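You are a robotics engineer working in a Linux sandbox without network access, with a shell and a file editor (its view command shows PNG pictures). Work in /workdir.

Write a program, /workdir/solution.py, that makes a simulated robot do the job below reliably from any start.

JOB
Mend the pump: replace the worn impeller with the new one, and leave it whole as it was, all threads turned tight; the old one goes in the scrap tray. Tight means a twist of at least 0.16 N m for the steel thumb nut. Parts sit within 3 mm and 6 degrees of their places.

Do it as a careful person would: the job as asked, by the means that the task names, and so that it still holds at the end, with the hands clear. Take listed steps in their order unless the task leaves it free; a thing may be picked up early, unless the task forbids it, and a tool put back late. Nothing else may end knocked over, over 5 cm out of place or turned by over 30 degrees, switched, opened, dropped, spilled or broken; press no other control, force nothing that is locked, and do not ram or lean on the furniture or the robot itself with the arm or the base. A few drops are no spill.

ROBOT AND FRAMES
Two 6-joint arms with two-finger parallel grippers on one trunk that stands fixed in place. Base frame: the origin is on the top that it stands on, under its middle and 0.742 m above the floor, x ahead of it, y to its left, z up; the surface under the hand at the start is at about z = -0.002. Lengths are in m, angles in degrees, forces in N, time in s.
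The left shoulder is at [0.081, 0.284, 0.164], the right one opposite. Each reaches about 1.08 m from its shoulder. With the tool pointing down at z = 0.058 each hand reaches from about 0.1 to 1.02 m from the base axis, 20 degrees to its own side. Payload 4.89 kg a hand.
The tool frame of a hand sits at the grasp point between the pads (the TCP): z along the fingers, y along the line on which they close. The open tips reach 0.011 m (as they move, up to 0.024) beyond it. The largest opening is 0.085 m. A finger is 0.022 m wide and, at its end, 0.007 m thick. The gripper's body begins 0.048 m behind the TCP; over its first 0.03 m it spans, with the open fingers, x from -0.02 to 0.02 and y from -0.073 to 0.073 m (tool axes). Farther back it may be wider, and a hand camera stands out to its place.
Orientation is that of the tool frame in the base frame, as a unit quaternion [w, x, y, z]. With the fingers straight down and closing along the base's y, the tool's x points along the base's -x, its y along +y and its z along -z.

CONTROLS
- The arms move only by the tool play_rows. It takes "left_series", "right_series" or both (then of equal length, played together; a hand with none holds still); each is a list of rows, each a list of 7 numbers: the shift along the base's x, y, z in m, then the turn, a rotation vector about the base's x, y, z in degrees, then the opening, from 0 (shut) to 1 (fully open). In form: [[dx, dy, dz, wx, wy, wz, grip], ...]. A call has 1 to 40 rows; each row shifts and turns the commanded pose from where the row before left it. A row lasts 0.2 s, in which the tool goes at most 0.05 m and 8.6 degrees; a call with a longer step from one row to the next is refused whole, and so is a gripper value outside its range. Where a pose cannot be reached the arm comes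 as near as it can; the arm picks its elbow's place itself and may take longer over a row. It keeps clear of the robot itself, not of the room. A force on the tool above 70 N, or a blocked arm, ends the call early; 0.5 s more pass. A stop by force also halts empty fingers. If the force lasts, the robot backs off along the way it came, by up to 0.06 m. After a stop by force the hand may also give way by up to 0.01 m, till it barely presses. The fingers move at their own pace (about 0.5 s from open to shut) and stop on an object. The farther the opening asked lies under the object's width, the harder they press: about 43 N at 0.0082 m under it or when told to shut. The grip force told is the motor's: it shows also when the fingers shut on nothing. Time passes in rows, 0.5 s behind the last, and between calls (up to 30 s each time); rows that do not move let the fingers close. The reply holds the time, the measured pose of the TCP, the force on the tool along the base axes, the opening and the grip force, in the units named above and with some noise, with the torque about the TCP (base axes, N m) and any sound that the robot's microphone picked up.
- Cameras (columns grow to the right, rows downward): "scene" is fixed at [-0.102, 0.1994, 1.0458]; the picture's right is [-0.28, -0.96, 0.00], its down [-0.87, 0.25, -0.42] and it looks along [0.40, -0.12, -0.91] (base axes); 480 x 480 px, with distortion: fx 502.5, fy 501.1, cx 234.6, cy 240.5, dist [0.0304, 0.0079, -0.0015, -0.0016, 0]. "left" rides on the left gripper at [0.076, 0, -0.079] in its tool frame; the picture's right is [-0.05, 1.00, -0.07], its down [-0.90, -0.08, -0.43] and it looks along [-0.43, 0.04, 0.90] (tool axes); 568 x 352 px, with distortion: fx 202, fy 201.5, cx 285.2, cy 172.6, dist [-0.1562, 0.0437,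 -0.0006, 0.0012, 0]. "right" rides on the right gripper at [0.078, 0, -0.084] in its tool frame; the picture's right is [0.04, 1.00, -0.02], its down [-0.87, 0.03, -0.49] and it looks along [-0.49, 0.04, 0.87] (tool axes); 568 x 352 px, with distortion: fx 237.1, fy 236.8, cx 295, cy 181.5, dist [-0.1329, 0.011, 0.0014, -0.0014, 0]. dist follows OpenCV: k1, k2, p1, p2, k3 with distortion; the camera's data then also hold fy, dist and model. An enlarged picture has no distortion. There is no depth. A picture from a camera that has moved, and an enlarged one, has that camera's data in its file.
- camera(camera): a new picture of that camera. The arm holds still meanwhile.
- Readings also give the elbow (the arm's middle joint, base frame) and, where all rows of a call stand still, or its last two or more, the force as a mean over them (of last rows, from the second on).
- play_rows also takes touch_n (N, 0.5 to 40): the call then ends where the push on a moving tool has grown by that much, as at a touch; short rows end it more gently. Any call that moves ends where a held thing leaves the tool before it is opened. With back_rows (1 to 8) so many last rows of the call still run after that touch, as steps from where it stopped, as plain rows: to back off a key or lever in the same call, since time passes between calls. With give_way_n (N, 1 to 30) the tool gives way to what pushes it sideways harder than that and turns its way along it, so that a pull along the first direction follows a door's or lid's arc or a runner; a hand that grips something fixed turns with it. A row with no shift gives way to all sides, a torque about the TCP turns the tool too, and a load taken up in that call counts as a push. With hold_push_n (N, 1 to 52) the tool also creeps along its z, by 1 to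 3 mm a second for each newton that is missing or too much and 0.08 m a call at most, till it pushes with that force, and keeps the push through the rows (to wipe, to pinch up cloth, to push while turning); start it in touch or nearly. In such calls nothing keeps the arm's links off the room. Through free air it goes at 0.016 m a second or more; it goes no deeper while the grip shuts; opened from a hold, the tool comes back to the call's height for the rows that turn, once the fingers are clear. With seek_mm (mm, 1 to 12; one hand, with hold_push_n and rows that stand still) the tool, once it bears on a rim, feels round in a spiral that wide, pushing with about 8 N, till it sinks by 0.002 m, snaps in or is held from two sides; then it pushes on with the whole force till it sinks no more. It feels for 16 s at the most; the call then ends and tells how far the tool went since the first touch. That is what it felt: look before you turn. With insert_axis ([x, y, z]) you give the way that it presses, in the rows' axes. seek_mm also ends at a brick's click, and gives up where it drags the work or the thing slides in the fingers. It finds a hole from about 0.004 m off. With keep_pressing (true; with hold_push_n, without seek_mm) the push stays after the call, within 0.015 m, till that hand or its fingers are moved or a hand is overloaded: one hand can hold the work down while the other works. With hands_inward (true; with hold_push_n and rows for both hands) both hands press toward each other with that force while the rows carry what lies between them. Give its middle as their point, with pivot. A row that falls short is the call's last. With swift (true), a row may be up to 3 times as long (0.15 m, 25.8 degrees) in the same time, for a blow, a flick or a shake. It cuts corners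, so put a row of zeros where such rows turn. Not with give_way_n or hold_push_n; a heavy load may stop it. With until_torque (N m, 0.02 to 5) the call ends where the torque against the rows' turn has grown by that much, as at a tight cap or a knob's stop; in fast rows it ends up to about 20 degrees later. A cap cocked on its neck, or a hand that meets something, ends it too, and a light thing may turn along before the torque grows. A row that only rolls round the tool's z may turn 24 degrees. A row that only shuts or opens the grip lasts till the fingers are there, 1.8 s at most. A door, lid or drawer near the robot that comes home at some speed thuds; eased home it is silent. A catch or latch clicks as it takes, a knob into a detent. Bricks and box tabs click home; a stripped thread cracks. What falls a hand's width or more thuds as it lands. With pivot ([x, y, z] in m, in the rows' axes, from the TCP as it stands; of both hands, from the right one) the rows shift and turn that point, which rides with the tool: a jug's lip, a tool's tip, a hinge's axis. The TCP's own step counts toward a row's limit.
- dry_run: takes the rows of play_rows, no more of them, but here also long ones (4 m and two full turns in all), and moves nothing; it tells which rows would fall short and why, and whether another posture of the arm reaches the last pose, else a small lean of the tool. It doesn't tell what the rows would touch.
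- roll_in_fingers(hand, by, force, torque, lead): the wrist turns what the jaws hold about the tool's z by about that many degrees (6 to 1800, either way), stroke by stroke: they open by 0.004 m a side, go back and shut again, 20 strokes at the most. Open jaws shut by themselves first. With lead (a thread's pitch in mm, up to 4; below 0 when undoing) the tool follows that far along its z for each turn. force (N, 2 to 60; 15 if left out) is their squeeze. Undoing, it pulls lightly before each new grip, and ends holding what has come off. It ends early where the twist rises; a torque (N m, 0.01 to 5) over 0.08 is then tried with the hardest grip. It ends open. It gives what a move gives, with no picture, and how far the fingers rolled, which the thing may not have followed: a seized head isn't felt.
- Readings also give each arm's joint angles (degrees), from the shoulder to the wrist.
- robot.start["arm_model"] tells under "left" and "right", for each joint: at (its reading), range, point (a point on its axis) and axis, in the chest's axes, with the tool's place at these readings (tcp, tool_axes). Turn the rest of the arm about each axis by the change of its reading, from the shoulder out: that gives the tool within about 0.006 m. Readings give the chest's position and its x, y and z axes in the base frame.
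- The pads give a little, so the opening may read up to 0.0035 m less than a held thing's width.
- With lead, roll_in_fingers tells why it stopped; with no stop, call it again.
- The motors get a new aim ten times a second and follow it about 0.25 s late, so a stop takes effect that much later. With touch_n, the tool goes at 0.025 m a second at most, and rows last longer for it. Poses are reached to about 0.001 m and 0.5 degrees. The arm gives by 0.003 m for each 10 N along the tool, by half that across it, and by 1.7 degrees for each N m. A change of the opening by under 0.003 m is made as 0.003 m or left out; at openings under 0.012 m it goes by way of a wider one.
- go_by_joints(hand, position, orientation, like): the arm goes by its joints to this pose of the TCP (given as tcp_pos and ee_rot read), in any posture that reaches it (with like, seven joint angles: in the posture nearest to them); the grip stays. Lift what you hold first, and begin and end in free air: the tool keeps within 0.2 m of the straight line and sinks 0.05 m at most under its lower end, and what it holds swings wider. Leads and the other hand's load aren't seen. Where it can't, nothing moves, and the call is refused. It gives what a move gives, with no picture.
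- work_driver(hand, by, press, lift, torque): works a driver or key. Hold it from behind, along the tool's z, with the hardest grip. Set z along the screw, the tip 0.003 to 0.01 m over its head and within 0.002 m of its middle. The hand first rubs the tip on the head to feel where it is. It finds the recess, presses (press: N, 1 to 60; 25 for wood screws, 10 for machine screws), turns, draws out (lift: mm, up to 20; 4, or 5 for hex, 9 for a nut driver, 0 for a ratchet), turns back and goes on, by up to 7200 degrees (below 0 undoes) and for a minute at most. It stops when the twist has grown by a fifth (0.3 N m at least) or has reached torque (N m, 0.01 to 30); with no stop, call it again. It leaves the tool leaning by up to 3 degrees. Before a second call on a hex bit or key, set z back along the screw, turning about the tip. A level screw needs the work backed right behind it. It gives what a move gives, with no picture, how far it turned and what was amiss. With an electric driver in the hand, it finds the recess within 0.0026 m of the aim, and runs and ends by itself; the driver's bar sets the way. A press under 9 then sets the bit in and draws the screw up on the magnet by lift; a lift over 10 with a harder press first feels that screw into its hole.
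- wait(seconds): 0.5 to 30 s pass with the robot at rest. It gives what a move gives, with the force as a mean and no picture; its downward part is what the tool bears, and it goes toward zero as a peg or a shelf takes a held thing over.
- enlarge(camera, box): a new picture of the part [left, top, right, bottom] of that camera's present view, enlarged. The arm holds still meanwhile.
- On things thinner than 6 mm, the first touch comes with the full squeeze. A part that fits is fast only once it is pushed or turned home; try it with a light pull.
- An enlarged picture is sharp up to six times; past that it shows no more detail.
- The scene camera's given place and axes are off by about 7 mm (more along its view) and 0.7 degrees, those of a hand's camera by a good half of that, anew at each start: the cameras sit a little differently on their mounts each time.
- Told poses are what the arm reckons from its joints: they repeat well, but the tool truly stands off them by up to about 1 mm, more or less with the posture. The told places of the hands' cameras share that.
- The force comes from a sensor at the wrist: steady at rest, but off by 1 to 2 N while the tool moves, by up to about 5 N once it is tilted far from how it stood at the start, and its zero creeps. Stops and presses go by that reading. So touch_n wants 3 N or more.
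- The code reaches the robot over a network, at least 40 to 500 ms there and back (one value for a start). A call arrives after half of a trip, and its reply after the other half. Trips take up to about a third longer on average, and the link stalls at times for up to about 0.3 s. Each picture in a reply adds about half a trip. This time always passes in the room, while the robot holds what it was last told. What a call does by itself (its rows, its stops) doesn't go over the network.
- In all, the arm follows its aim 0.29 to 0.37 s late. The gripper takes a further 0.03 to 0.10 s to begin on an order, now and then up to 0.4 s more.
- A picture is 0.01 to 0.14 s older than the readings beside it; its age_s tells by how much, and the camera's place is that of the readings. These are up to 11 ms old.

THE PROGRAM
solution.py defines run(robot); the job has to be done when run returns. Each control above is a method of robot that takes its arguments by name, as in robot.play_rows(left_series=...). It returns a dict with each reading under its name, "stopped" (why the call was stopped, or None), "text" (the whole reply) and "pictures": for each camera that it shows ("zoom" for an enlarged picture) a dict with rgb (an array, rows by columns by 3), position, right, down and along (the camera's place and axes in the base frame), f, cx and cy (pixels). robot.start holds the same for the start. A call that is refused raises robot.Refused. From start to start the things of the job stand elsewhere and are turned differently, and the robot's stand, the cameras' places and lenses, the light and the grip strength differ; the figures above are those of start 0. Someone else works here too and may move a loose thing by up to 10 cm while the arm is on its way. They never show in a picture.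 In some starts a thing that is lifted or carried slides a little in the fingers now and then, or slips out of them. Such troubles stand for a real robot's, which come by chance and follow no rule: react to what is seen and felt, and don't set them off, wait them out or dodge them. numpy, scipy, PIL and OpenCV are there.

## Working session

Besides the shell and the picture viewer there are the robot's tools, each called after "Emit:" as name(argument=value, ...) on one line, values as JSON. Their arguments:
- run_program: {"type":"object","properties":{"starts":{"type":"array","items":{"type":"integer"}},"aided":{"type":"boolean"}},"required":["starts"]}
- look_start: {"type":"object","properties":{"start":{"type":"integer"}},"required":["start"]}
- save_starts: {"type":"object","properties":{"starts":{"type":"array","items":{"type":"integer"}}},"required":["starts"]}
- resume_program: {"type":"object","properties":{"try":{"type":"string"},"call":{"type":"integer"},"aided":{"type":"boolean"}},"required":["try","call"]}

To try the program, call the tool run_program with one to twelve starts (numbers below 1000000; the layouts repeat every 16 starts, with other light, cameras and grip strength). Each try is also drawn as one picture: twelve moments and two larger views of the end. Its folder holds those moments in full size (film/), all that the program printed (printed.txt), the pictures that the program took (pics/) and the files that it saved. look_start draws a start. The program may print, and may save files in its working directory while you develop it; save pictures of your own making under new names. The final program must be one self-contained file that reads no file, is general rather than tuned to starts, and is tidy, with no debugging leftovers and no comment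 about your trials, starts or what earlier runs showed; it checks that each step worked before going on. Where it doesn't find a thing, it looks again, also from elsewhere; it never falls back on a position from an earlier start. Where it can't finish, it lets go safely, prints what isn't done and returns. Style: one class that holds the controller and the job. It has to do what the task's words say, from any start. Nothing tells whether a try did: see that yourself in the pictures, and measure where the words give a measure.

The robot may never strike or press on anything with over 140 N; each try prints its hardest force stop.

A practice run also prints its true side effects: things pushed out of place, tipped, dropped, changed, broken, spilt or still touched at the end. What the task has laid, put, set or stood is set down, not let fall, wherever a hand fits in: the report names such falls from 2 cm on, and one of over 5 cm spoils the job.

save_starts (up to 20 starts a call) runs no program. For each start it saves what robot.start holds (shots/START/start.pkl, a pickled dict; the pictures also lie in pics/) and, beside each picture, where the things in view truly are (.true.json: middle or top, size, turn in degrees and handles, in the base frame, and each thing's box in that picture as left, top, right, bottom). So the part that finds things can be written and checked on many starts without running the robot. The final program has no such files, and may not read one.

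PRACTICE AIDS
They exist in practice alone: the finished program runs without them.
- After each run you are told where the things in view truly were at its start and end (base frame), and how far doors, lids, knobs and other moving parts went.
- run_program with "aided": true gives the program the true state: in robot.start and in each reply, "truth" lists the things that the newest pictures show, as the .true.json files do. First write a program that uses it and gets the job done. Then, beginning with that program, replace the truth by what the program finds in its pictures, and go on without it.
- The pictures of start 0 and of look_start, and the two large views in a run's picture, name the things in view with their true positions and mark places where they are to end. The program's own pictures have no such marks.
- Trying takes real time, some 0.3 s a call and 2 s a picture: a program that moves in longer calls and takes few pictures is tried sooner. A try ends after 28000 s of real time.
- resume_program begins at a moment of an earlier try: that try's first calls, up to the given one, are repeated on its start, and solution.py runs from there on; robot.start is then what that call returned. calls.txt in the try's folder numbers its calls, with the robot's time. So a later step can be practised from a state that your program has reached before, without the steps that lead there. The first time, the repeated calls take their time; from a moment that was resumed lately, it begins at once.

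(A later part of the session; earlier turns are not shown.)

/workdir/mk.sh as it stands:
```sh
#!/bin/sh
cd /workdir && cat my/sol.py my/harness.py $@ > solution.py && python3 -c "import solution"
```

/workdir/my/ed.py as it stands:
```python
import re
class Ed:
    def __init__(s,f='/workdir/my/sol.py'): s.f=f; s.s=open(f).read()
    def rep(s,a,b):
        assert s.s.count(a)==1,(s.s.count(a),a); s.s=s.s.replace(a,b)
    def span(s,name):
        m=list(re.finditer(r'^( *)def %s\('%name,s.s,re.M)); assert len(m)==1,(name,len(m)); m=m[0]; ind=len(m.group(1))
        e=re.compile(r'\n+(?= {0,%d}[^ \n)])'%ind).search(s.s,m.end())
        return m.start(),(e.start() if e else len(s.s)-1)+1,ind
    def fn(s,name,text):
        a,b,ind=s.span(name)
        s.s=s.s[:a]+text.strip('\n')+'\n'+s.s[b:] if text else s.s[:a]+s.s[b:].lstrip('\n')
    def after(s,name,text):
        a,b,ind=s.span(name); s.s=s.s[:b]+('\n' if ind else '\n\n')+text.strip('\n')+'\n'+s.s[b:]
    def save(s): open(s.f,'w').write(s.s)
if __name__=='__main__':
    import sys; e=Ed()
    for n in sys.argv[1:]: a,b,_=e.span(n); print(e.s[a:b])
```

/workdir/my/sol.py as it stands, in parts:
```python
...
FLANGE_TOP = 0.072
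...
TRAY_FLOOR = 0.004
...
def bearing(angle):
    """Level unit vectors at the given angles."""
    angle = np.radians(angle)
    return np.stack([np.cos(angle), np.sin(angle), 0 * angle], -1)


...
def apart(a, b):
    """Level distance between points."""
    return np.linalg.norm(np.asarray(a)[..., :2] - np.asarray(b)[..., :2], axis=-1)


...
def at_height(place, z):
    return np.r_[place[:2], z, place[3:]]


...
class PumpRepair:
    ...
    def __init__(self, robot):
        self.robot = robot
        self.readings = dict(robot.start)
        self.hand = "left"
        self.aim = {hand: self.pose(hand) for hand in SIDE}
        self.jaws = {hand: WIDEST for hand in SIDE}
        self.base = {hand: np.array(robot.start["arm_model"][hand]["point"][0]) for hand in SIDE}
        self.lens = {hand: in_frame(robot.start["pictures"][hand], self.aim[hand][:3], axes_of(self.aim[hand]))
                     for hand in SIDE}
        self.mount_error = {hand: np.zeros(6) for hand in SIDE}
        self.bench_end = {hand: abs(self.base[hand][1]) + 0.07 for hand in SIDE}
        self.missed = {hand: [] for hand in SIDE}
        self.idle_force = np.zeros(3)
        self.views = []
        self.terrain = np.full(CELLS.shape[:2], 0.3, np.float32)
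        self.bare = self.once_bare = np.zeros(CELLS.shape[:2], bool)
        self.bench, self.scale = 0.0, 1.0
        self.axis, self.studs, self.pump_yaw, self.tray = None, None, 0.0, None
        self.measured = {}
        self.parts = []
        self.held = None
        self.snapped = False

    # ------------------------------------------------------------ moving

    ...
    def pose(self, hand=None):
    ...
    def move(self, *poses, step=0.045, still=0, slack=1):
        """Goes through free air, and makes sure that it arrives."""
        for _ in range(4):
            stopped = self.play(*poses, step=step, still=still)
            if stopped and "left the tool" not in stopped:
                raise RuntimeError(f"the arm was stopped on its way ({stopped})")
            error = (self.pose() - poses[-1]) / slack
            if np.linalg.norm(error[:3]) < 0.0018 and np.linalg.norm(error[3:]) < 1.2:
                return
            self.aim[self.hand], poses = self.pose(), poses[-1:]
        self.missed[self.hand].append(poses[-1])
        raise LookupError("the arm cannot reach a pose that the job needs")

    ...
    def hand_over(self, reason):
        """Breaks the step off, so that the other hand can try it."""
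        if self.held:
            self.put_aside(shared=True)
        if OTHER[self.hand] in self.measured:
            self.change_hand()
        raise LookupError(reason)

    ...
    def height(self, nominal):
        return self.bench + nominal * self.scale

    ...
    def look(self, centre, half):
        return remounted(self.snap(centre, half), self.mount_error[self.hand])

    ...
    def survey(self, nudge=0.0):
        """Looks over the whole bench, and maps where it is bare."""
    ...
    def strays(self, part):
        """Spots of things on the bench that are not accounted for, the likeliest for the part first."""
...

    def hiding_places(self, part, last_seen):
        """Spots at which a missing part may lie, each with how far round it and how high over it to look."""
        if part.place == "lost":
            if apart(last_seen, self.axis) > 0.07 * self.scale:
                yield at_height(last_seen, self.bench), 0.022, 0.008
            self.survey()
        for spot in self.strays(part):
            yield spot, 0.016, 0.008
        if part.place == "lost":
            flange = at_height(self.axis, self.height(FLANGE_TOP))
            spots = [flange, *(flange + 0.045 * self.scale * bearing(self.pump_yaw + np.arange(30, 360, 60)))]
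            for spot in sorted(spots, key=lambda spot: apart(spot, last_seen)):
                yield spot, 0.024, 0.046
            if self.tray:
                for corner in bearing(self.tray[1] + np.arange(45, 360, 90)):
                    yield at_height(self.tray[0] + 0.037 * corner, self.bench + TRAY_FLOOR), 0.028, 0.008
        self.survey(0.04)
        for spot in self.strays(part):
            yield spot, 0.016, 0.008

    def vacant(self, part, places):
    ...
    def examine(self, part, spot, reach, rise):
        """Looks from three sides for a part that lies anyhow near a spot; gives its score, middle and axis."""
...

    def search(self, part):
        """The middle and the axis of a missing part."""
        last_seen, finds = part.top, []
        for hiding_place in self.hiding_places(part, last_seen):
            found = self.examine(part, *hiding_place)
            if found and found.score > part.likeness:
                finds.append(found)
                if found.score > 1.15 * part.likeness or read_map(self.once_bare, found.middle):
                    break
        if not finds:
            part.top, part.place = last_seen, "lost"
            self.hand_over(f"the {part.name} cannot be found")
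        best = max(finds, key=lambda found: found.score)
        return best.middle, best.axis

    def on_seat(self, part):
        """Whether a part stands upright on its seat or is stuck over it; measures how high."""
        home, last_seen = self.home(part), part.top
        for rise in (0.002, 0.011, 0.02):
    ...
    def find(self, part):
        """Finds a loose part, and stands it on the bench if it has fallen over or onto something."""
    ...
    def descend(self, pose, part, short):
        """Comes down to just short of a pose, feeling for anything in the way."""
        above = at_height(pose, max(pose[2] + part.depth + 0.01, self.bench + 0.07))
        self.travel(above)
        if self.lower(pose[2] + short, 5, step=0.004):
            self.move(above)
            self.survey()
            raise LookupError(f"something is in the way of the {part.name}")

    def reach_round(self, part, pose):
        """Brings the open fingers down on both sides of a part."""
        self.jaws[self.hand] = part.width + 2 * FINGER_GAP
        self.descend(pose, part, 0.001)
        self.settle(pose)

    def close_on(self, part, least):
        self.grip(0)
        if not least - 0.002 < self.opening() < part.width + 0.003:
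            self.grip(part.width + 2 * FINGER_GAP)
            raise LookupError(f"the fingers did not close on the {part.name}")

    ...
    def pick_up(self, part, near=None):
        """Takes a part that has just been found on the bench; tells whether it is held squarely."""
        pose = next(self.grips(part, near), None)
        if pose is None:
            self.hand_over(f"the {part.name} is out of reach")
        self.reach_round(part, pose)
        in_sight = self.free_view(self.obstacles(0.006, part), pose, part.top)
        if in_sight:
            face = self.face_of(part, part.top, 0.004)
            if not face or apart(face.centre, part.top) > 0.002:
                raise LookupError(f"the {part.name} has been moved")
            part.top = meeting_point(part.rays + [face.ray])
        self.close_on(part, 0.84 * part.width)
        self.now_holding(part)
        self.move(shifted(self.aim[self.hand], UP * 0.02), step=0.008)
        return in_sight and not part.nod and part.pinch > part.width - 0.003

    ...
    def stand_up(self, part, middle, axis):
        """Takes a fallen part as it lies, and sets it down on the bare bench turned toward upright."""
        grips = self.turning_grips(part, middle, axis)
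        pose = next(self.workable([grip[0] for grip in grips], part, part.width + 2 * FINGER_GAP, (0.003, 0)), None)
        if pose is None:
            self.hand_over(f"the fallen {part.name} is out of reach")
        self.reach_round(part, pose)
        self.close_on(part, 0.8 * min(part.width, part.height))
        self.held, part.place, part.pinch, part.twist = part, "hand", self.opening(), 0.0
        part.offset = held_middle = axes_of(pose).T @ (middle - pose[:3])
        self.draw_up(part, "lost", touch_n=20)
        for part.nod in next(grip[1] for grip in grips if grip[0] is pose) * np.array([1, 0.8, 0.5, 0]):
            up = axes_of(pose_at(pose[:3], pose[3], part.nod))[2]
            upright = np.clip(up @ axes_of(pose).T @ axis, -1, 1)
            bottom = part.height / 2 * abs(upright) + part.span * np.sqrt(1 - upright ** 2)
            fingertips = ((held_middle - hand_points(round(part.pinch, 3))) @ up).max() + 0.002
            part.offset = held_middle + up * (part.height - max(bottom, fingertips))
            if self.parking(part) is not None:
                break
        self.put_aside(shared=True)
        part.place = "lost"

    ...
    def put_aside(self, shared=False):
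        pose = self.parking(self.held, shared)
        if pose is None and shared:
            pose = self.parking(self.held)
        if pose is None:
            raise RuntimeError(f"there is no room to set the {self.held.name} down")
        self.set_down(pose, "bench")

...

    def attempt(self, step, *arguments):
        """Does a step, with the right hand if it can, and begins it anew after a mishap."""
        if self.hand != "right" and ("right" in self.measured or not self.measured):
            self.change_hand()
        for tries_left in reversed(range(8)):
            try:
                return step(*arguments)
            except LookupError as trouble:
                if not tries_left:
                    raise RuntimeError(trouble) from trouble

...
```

```bash
cd /workdir/my; cp sol.py sol_v6.py; cat > /tmp/e8.py <<'EOF'
from ed import *
e=Ed()
e.fn("hiding_places",'''
    def hiding_places(self, part, last_seen):
        """Groups of spots at which a missing part may lie, each spot with how far round it and over it to look."""
        if part.place == "lost":
            self.survey()
        yield [(spot, 0.016, 0.008) for spot in self.strays(part)]
        if part.place == "lost":
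            if apart(last_seen, self.axis) > 0.07 * self.scale:
                yield [(at_height(last_seen, self.bench), 0.022, 0.008)]
            flange = at_height(self.axis, self.height(FLANGE_TOP))
            around = self.scale * bearing(self.pump_yaw + np.arange(30, 360, 60))
            spots = [*((spot, 0.024, 0.046) for spot in (flange, *(flange + 0.045 * around))),
                     *((at_height(spot, self.bench), 0.032, 0.008) for spot in flange + 0.06 * around)]
            yield sorted(spots, key=lambda spot: apart(spot[0], last_seen))
            if self.tray:
                corners = self.tray[0] + 0.037 * bearing(self.tray[1] + np.arange(45, 360, 90))
                yield [(at_height(corner, self.bench + TRAY_FLOOR), 0.028, 0.008) for corner in corners]
        self.survey(0.04)
        yield [(spot, 0.016, 0.008) for spot in self.strays(part)]
''')
e.fn("search",'''
    def search(self, part):
        """The middle and the axis of a missing part; places at which the fingers have failed count for less."""
        last_seen, best = part.top, (0.0,)
        for spots in self.hiding_places(part, last_seen):
            for spot in spots:
                found = self.examine(part, *spot)
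                if found and found.score > part.likeness:
                    failures = sum(apart(found.middle, place) < 0.006 for place in self.fumbled)
                    merit = found.score / part.likeness * 0.7 ** failures
                    best = max(best, (merit, found.middle, found.axis), key=lambda find: find[0])
                if best[0] > 1.4:
                    break
            if best[0]:
                return best[1:]
        part.top, part.place = last_seen, "lost"
        self.hand_over(f"the {part.name} cannot be found")
''')
e.rep("""        self.held = None
        self.snapped = False

""","""        self.fumbled = []
        self.held = self.in_way = None
        self.snapped = False

""")
e.rep("""            self.hand_over(f"the fallen {part.name} is out of reach")
        self.reach_round(part, pose)
        self.close_on(part, 0.8 * min(part.width, part.height))
""","""            self.cannot_get_at(part)
        self.fumbled.append(middle)
        self.reach_round(part, pose)
        self.close_on(part, 0.8 * min(part.width, part.height))
        self.fumbled.clear()
""")
e.rep("""            self.hand_over(f"the {part.name} is out of reach")
""","""            self.cannot_get_at(part)
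""")
e.after("grips",'''
    def cannot_get_at(self, part):
        """Breaks the step off, so that a loose part beside this one is moved away or the other hand tries."""
        self.in_way = next((other for other in self.parts if other is not part and other.place == "bench"
                            and apart(other.top, part.top) < other.radius + part.span + 0.02), None)
        if self.in_way:
            raise LookupError(f"the {self.in_way.name} is in the way of the {part.name}")
        self.hand_over(f"the {part.name} is out of reach")
''')
e.rep("""            try:
                return step(*arguments)
""","""            try:
                self.make_way()
                return step(*arguments)
""")
e.rep("""    def attempt(self, step""",'''    def make_way(self):
        """Empties the hand, and stands a loose part that has been in the way elsewhere."""
        part, self.in_way = self.in_way, None
        if part:
            self.find(part)
            self.pick_up(part)
        if self.held:
            self.put_aside()

    def attempt(self, step''')
e.rep("""        above = at_height(pose, max(pose[2] + part.depth + 0.01, self.bench + 0.07))""",
"""        headroom = part.depth + 0.01 + (part.radius if part.place == "lost" else 0)
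        above = at_height(pose, max(pose[2] + headroom, self.bench + 0.07))""")
e.rep("""                raise RuntimeError(f"the arm was stopped on its way ({stopped})")
""","""                break
""")
e.rep("""raise LookupError("the arm cannot reach a pose that the job needs")""","""raise LookupError(f"the arm does not get where it has to ({stopped or 'out of reach'})")""")
e.save()
EOF
PYTHONPATH=. python3 /tmp/e8.py; python3 -c "import sol"; cd ..; ./hl 032_start7 523 700 170 | grep -v "TRUE.*\(nut\|cap\|imp\)" | head -40; ./lg 032_start7 590 616 | grep "face\|TRUE pump"
```

```text
523 TRUE pump housing (0.427, -0.402, 0.035) -178.0 0
523 !! pick_up LookupError('the housing has been moved')
523 PRINT housing has been moved
523 > fit_housing <housing bench [0.455 -0.348 0.073 ] y-88.8>
534 < sight False <housing bench [0.455 -0.348 0.073 ] y-88.8>
534 > ex [0.455 -0.348 -0.005 ], 0.022, 0.008 545 < sight False <housing lost [0.455 -0.348 0.073] y-88.8>
=> (0.181, [0.448 -0.329 0.026], [0.53 -0.85 0.01])
556 > survey 
581 > ex [0.432 -0.402 -0.005], 0.016, 0.008 588 < sight True <housing lost [0.427 -0.401 0.072] y-87.8>
594 < sight True <housing lost [0.427 -0.401 0.072] y-87.8>
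594 > pick_up <housing bench [0.427 -0.401 0.072] y-87.8>, None
599 . play 9 {'touch_n': 5} [0.427 -0.401 0.071 242.104] F [0.8, -0.4, 1.4] Tz 0.01 o 0.042 g 0.2 
605 < pick_up True <housing hand [0.427 -0.401 0.072] y-87.8>
605 > slip_over <housing hand [0.427 -0.401 0.072] y-87.8>, 0.166, (332.177), 15
607 > still_square <housing hand [0.427 -0.401 0.072] y-87.8>
609 TRUE pump housing (0.158, -0.114, 0.143) -87.0 0
609 < still_square False <housing hand [0.427 -0.401 0.072] y-87.8>
610 > set_down [0.225 0.240 0.074 330. 0. 0. ], bench
612 . play 6 {'touch_n': 5} [0.223 0.239 0.086 330.454] F [1.4, -0.5, 0.3] Tz 0.01 o 0.033 g 36.9 
613 . play 26 {'touch_n': 4} [0.223 0.240 0.071 330.454] F [1.4, -0.7, 1.7] Tz 0.01 o 0.033 g 36.6 ['stopped in row 19: touch']
615 !! slip_over LookupError('the housing has slid in the fingers')
615 PRINT housing has slid in fingers
615 > fit_housing <housing bench [0.223 0.240 0.073] y0.6>
619 TRUE pump housing (0.225, 0.24, 0.035) -89.0 0
622 < sight True <housing bench [0.223 0.24 0.073] y0.5>
622 > pick_up <housing bench [0.223 0.24 0.073] y0.5>, None
626 . play 9 {'touch_n': 5} [0.222 0.239 0.072 210.128] F [1.4, -0.4, 1.5] Tz -0.01 o 0.042 g 0.0 
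632 < pick_up True <housing hand [0.223 0.24 0.073] y0.5>
632 > slip_over <housing hand [0.223 0.24 0.073] y0.5>, 0.166, (211.951), 15
634 > still_square <housing hand [0.223 0.24 0.073] y0.5>
636 TRUE pump housing (0.158, -0.114, 0.143) -88.0 0
636 < still_square True <housing hand [0.223 0.24 0.073] y0.5>
636 > ear_error <housing hand [0.223 0.24 0.073] y0.5>
637 < ear_error 0.406 <housing hand [0.223 0.24 0.073] y0.5>
641 . play 35 {'touch_n': 5} [0.157 -0.114 0.145 211.575] F [1.2, -0.8, 1.4] Tz 0.0 o 0.032 g 36.9 ['stopped in row 34: touch']
646 < slip_over <housing hand [0.223 0.24 0.073] y0.5>
648 > on_seat <housing pump [0.157 -0.114 0.146] y1.9>
652 TRUE pump housing (0.158, -0.115, 0.109) -88.0 0
655 < sight True <housing pump [0.157 -0.114 0.146] y2.0>
655 < on_seat True <housing pump [0.157 -0.114 0.146] y2.0>
 591 1153.3 < find_face <face s0.96 f0.87 z1.0088 [0.4272 -0.4015 0.0729]>
 594 1157.7 < find_face <face s0.96 f0.93 z1.0088 [0.4271 -0.4014 0.0729]>
 602 1165.3 < find_face <face s0.92 f0.90 z1.0061 [0.4272 -0.4013 0.0727]>
 604 1166.8 < find_face <face s0.89 f0.90 z1.0055 [0.4271 -0.4014 0.0728]>
 609 1174.8 TRUE pump housing (0.158, -0.114, 0.143) -87.0 0 rel [0.9 -0.5 -35.5]
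 609 1174.8 < find_face <face s0.96 f0.69 z1.0662 [0.1563 -0.1133 0.1803]>
```

```bash
cd /workdir/my; cat > /tmp/e9.py <<'EOF'
from ed import *
e=Ed()
e.rep('''            around = self.scale * bearing(self.pump_yaw + np.arange(30, 360, 60))
            spots = [*((spot, 0.024, 0.046) for spot in (flange, *(flange + 0.045 * around))),
                     *((at_height(spot, self.bench), 0.032, 0.008) for spot in flange + 0.06 * around)]
            yield sorted(spots, key=lambda spot: apart(spot[0], last_seen))
''','''            spots = [flange, *(flange + 0.045 * self.scale * bearing(self.pump_yaw + np.arange(30, 360, 60)))]
            yield [(spot, 0.024, 0.046) for spot in sorted(spots, key=lambda spot: apart(spot, last_seen))]
''')
e.save()
EOF
PYTHONPATH=. python3 /tmp/e9.py; cd ..; ./mk.sh; rm -f runs/02[1-2]_*/d.pkl
```

```text
(no output)
```

Emit:
run_program(starts=[100,101,102,103,104,105,106,107,108,109,110,111])

```text
start 100: the program ran to its end; ended at 1123 s after 460 calls; force stops 1, the hardest at 72 N; side effects: none; picture: runs/033_start100/film.png
truly, at the start (base frame, m): new impeller middle [0.219, -0.209, 0.004], turned -141.0 degrees; pump housing middle [0.174, -0.08, 0.112], turned -94.0 degrees; shaft cap middle [0.173, -0.079, 0.102], turned -94.0 degrees; steel thumb nut middle [0.233, -0.084, 0.13], turned -92.0 degrees; steel thumb nut middle [0.147, -0.025, 0.129], turned -179.0 degrees; steel thumb nut middle [0.14, -0.129, 0.128], turned -94.0 degrees; worn impeller middle [0.173, -0.079, 0.086], turned -94.0 degrees; scrap top [0.012, -0.21, 0.0], turned -94.0 degrees; leaflet middle [0.433, -0.144, 0.121], turned -92.0 degrees
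truly, at the end (base frame, m): new impeller middle [0.271, -0.1, 0.004], turned 95.0 degrees; pump housing middle [0.256, 0.121, 0.036], turned -90.0 degrees; shaft cap middle [0.286, -0.225, 0.003], turned -151.0 degrees; steel thumb nut middle [0.296, -0.001, 0.003], turned -38.0 degrees; steel thumb nut middle [0.147, 0.062, 0.003], turned -114.0 degrees; steel thumb nut middle [0.287, -0.168, 0.003], turned 51.0 degrees; worn impeller middle [0.015, -0.21, 0.008], turned -66.0 degrees; scrap top [0.012, -0.21, 0.0], turned -94.0 degrees
322 905.5 new impeller has slid in fingers
414 1025.5 new impeller is out of reach
423 1044.9 new impeller is out of reach
432 1063.9 new impeller is out of reach
441 1083.2 new impeller is out of reach
450 1102.0 new impeller is out of reach
459 1121.1 new impeller is out of reach
459 1121.1 Stopped, as the new impeller is out of reach. Not done: fitting the new impeller, fitting the shaft cap, fitting the ho

start 101: the program ran to its end; ended at 1473 s after 590 calls; force stops 0; side effects: none; picture: runs/033_start101/film.png
truly, at the start (base frame, m): new impeller middle [0.268, 0.122, 0.002], turned -141.0 degrees; pump housing middle [0.176, 0.015, 0.101], turned -97.0 degrees; steel thumb nut middle [0.231, 0.008, 0.116], turned -97.0 degrees; steel thumb nut middle [0.154, 0.066, 0.116], turned 86.0 degrees; steel thumb nut middle [0.143, -0.03, 0.116], turned 177.0 degrees; worn impeller middle [0.176, 0.015, 0.077], turned -97.0 degrees; scrap top [0.181, -0.163, -0.002], turned -67.0 degrees; leaflet middle [0.454, -0.1, 0.119], turned -97.0 degrees
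truly, at the end (base frame, m): new impeller middle [0.176, 0.015, 0.077], turned -97.0 degrees; pump housing middle [0.175, 0.015, 0.101], turned -97.0 degrees; steel thumb nut middle [0.231, 0.008, 0.116], turned -148.0 degrees; steel thumb nut middle [0.154, 0.066, 0.116], turned -38.0 degrees; steel thumb nut middle [0.143, -0.03, 0.116], turned 59.0 degrees; worn impeller middle [0.183, -0.165, 0.006], turned -125.0 degrees; scrap top [0.181, -0.163, -0.002], turned -67.0 degrees
588 1468.2 The pump is mended.

start 102: the program ran to its end; ended at 1940 s after 704 calls; force stops 0; side effects: none; picture: runs/033_start102/film.png
truly, at the start (base frame, m): new impeller middle [0.129, 0.04, 0.004], turned -167.0 degrees; pump housing middle [0.201, 0.099, 0.097], turned -95.0 degrees; steel thumb nut middle [0.253, 0.094, 0.112], turned 179.0 degrees; steel thumb nut middle [0.179, 0.147, 0.111], turned -95.0 degrees; steel thumb nut middle [0.171, 0.056, 0.112], turned 108.0 degrees; scrap top [0.105, -0.118, 0.0], turned -1.0 degrees; leaflet middle [0.53, 0.129, 0.137], turned -105.0 degrees
truly, at the end (base frame, m): pump housing middle [0.202, 0.099, 0.097], turned -95.0 degrees; steel thumb nut middle [0.253, 0.094, 0.111], turned -106.0 degrees; steel thumb nut middle [0.179, 0.147, 0.111], turned -112.0 degrees; steel thumb nut middle [0.171, 0.056, 0.111], turned -99.0 degrees; worn impeller middle [0.105, -0.117, 0.008], turned -60.0 degrees; scrap top [0.105, -0.118, 0.0], turned -1.0 degrees
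271 895.7 new impeller cannot be gripped squarely
359 1023.7 shaft cap has been moved
374 1044.1 shaft cap has been moved
389 1064.7 shaft cap has been moved
404 1085.1 shaft cap has been moved
418 1104.3 shaft cap has been moved
433 1124.7 shaft cap has been moved
702 1934.1 The pump is mended.

start 103: the program ran to its end; ended at 1649 s after 618 calls; force stops 0; side effects: none; picture: runs/033_start103/film.png
truly, at the start (base frame, m): new impeller middle [0.243, -0.177, 0.004], turned -14.0 degrees; pump housing middle [0.158, -0.114, 0.109], turned -88.0 degrees; steel thumb nut middle [0.216, -0.111, 0.126], turned 170.0 degrees; steel thumb nut middle [0.127, -0.065, 0.124], turned -88.0 degrees; steel thumb nut middle [0.131, -0.166, 0.126], turned 170.0 degrees; scrap top [0.281, -0.406, 0.0], turned 23.0 degrees; leaflet middle [0.412, -0.034, 0.121], turned -76.0 degrees
truly, at the end (base frame, m): new impeller middle [0.158, -0.114, 0.083], turned -88.0 degrees; pump housing middle [0.158, -0.114, 0.109], turned -87.0 degrees; steel thumb nut middle [0.216, -0.111, 0.124], turned -28.0 degrees; steel thumb nut middle [0.127, -0.065, 0.124], turned 3.0 degrees; steel thumb nut middle [0.131, -0.166, 0.124], turned -22.0 degrees; worn impeller middle [0.312, -0.391, 0.008], turned -125.0 degrees; scrap top [0.281, -0.406, 0.0], turned 23.0 degrees
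616 1643.6 The pump is mended.

start 104: the program ran to its end; ended at 1740 s after 653 calls; force stops 0; side effects: none; picture: runs/033_start104/film.png
truly, at the start (base frame, m): new impeller middle [0.308, 0.072, 0.008], turned -43.0 degrees; pump housing middle [0.186, 0.051, 0.108], turned -90.0 degrees; steel thumb nut middle [0.242, 0.051, 0.123], turned -90.0 degrees; steel thumb nut middle [0.158, 0.1, 0.123], turned -90.0 degrees; steel thumb nut middle [0.157, 0.003, 0.123], turned -90.0 degrees; worn impeller middle [0.185, 0.051, 0.084], turned -90.0 degrees; scrap top [0.141, -0.153, 0.004], turned 177.0 degrees; leaflet middle [0.502, 0.03, 0.129], turned -101.0 degrees
truly, at the end (base frame, m): new impeller middle [0.185, 0.051, 0.084], turned 29.0 degrees; pump housing middle [0.186, 0.051, 0.108], turned -89.0 degrees; steel thumb nut middle [0.242, 0.051, 0.123], turned -89.0 degrees; steel thumb nut middle [0.158, 0.1, 0.123], turned -156.0 degrees; steel thumb nut middle [0.157, 0.003, 0.123], turned -107.0 degrees; worn impeller middle [0.143, -0.153, 0.012], turned -65.0 degrees; scrap top [0.141, -0.153, 0.004], turned 177.0 degrees
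651 1734.8 The pump is mended.

start 105: the program ran to its end; ended at 1934 s after 611 calls; force stops 0; side effects: none; picture: runs/033_start105/film.png
truly, at the start (base frame, m): new impeller middle [0.193, 0.15, 0.001], turned -62.0 degrees; pump housing middle [0.182, 0.03, 0.105], turned -87.0 degrees; steel thumb nut middle [0.239, 0.034, 0.122], turned -140.0 degrees; steel thumb nut middle [0.149, 0.079, 0.121], turned -86.0 degrees; steel thumb nut middle [0.155, -0.022, 0.121], turned 69.0 degrees; scrap top [0.228, -0.176, -0.004], turned -125.0 degrees; leaflet middle [0.473, -0.03, 0.132], turned -86.0 degrees
truly, at the end (base frame, m): new impeller middle [0.181, 0.03, 0.08], turned -87.0 degrees; pump housing middle [0.181, 0.031, 0.105], turned -86.0 degrees; steel thumb nut middle [0.239, 0.034, 0.12], turned -5.0 degrees; steel thumb nut middle [0.149, 0.079, 0.12], turned 4.0 degrees; steel thumb nut middle [0.155, -0.022, 0.12], turned -94.0 degrees; worn impeller middle [0.231, -0.178, 0.005], turned -95.0 degrees; scrap top [0.228, -0.176, -0.004], turned -125.0 degrees
267 920.4 new impeller cannot be gripped squarely
609 1928.2 The pump is mended.

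start 106: the program ran to its end; ended at 1688 s after 595 calls; force stops 0; side effects: none; picture: runs/033_start106/film.png
truly, at the start (base frame, m): pump housing middle [0.188, 0.122, 0.093], turned -89.0 degrees; steel thumb nut middle [0.24, 0.122, 0.107], turned -45.0 degrees; steel thumb nut middle [0.161, 0.167, 0.107], turned -102.0 degrees; steel thumb nut middle [0.162, 0.076, 0.108], turned 4.0 degrees; scrap top [0.084, -0.166, -0.005], turned -110.0 degrees; leaflet middle [0.502, 0.235, 0.125], turned -98.0 degrees
truly, at the end (base frame, m): pump housing middle [0.188, 0.121, 0.093], turned -89.0 degrees; steel thumb nut middle [0.24, 0.122, 0.106], turned 173.0 degrees; steel thumb nut middle [0.161, 0.167, 0.106], turned 16.0 degrees; steel thumb nut middle [0.162, 0.076, 0.106], turned -118.0 degrees; worn impeller middle [0.087, -0.168, 0.003], turned -170.0 degrees; scrap top [0.084, -0.166, -0.005], turned -110.0 degrees
593 1683.1 The pump is mended.

start 107: the program ran to its end; ended at 1539 s after 632 calls; force stops 0; side effects: none; picture: runs/033_start107/film.png
truly, at the start (base frame, m): new impeller middle [0.281, -0.077, 0.003], turned 47.0 degrees; pump housing middle [0.166, 0.029, 0.1], turned -85.0 degrees; steel thumb nut middle [0.22, 0.034, 0.115], turned -85.0 degrees; steel thumb nut middle [0.135, 0.074, 0.115], turned 54.0 degrees; steel thumb nut middle [0.143, -0.02, 0.115], turned -85.0 degrees; leaflet middle [0.486, -0.018, 0.13], turned -96.0 degrees
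truly, at the end (base frame, m): new impeller middle [0.166, 0.029, 0.077], turned 34.0 degrees; pump housing middle [0.166, 0.029, 0.1], turned -85.0 degrees; steel thumb nut middle [0.22, 0.034, 0.115], turned 13.0 degrees; steel thumb nut middle [0.135, 0.074, 0.115], turned 6.0 degrees; steel thumb nut middle [0.143, -0.02, 0.115], turned 4.0 degrees; worn impeller middle [0.034, -0.228, 0.007], turned -65.0 degrees
630 1534.3 The pump is mended.

start 108: the program ran to its end; ended at 1598 s after 581 calls; force stops 0; side effects: none; picture: runs/033_start108/film.png
truly, at the start (base frame, m): new impeller middle [0.326, -0.085, 0.002], turned 108.0 degrees; pump housing middle [0.19, 0.078, 0.099], turned -90.0 degrees; steel thumb nut middle [0.244, 0.078, 0.113], turned -90.0 degrees; steel thumb nut middle [0.163, 0.125, 0.114], turned -91.0 degrees; steel thumb nut middle [0.162, 0.031, 0.114], turned -32.0 degrees; worn impeller middle [0.19, 0.078, 0.076], turned -90.0 degrees; scrap top [0.131, -0.143, -0.002], turned -78.0 degrees; leaflet middle [0.512, 0.037, 0.133], turned -88.0 degrees
truly, at the end (base frame, m): new impeller middle [0.19, 0.078, 0.076], turned 89.0 degrees; pump housing middle [0.19, 0.078, 0.099], turned -90.0 degrees; shaft cap middle [0.19, 0.078, 0.09], turned 148.0 degrees; steel thumb nut middle [0.244, 0.078, 0.113], turned 18.0 degrees; steel thumb nut middle [0.163, 0.125, 0.113], turned -64.0 degrees; steel thumb nut middle [0.162, 0.031, 0.113], turned -92.0 degrees; worn impeller middle [0.132, -0.143, 0.006], turned -50.0 degrees; scrap top [0.131, -0.143, -0.002], turned -78.0 degrees
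579 1592.9 The pump is mended.

start 109: the program ran to its end; ended at 1634 s after 765 calls; force stops 0; side effects: none; picture: runs/033_start109/film.png
truly, at the start (base frame, m): new impeller middle [0.224, -0.044, 0.001], turned 139.0 degrees; pump housing middle [0.161, 0.084, 0.098], turned -95.0 degrees; steel thumb nut middle [0.214, 0.08, 0.113], turned -157.0 degrees; steel thumb nut middle [0.137, 0.134, 0.114], turned 36.0 degrees; steel thumb nut middle [0.129, 0.04, 0.113], turned 23.0 degrees; scrap top [0.149, -0.159, -0.003], turned -38.0 degrees; leaflet middle [0.409, -0.047, 0.136], turned -103.0 degrees
truly, at the end (base frame, m): new impeller middle [0.16, 0.085, 0.075], turned 145.0 degrees; pump housing middle [0.161, 0.084, 0.098], turned -95.0 degrees; steel thumb nut middle [0.284, 0.107, 0.0], turned 85.0 degrees; steel thumb nut middle [0.137, 0.134, 0.112], turned -122.0 degrees; steel thumb nut middle [0.133, 0.012, 0.0], turned -129.0 degrees; worn impeller middle [0.15, -0.158, 0.005], turned -100.0 degrees; scrap top [0.149, -0.159, -0.003], turned -38.0 degrees
704 1505.9 second thumb nut is out of reach
714 1528.8 second thumb nut is out of reach
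724 1548.4 second thumb nut is out of reach
734 1571.2 second thumb nut is out of reach
744 1590.6 second thumb nut is out of reach
754 1613.5 second thumb nut is out of reach
764 1632.9 second thumb nut is out of reach
764 1632.9 Stopped, as the second thumb nut is out of reach. Not done: tightening the second thumb nut, tightening the third thumb

start 110: the program ran to its end; ended at 2030 s after 809 calls; force stops 0; side effects: none; picture: runs/033_start110/film.png
truly, at the start (base frame, m): new impeller middle [0.312, 0.061, -0.001], turned -102.0 degrees; pump housing middle [0.21, 0.136, 0.097], turned -96.0 degrees; steel thumb nut middle [0.264, 0.13, 0.112], turned 74.0 degrees; steel thumb nut middle [0.187, 0.186, 0.111], turned -96.0 degrees; steel thumb nut middle [0.177, 0.092, 0.112], turned 25.0 degrees; scrap top [0.304, -0.176, -0.005], turned -88.0 degrees; leaflet middle [0.483, 0.173, 0.118], turned -96.0 degrees; scrap tray middle [0.304, -0.176, 0.006], turned -88.0 degrees
truly, at the end (base frame, m): new impeller middle [0.21, 0.136, 0.073], turned -157.0 degrees; pump housing middle [0.209, 0.136, 0.097], turned -96.0 degrees; steel thumb nut middle [0.264, 0.13, 0.111], turned -19.0 degrees; steel thumb nut middle [0.187, 0.186, 0.111], turned -78.0 degrees; steel thumb nut middle [0.177, 0.092, 0.111], turned -150.0 degrees; worn impeller middle [0.306, -0.177, 0.003], turned -60.0 degrees; scrap top [0.304, -0.176, -0.005], turned -88.0 degrees
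392 1050.7 new impeller has been moved
459 1142.5 new impeller cannot be gripped squarely
807 2024.1 The pump is mended.

start 111: the program ran to its end; ended at 1598 s after 655 calls; force stops 0; side effects: none; picture: runs/033_start111/film.png
truly, at the start (base frame, m): new impeller middle [0.129, 0.187, 0.005], turned -61.0 degrees; pump housing middle [0.196, 0.061, 0.1], turned -89.0 degrees; steel thumb nut middle [0.249, 0.062, 0.114], turned -89.0 degrees; steel thumb nut middle [0.168, 0.106, 0.114], turned -89.0 degrees; steel thumb nut middle [0.17, 0.014, 0.115], turned -103.0 degrees; scrap top [0.269, -0.113, 0.001], turned -23.0 degrees; leaflet middle [0.502, 0.182, 0.131], turned -83.0 degrees
truly, at the end (base frame, m): pump housing middle [0.196, 0.06, 0.1], turned -89.0 degrees; steel thumb nut middle [0.249, 0.062, 0.114], turned -1.0 degrees; steel thumb nut middle [0.168, 0.106, 0.114], turned -62.0 degrees; steel thumb nut middle [0.17, 0.014, 0.114], turned -133.0 degrees; worn impeller middle [0.27, -0.114, 0.009], turned -85.0 degrees; scrap top [0.269, -0.113, 0.001], turned -23.0 degrees
319 802.9 new impeller cannot be gripped squarely
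653 1592.1 The pump is mended.
```

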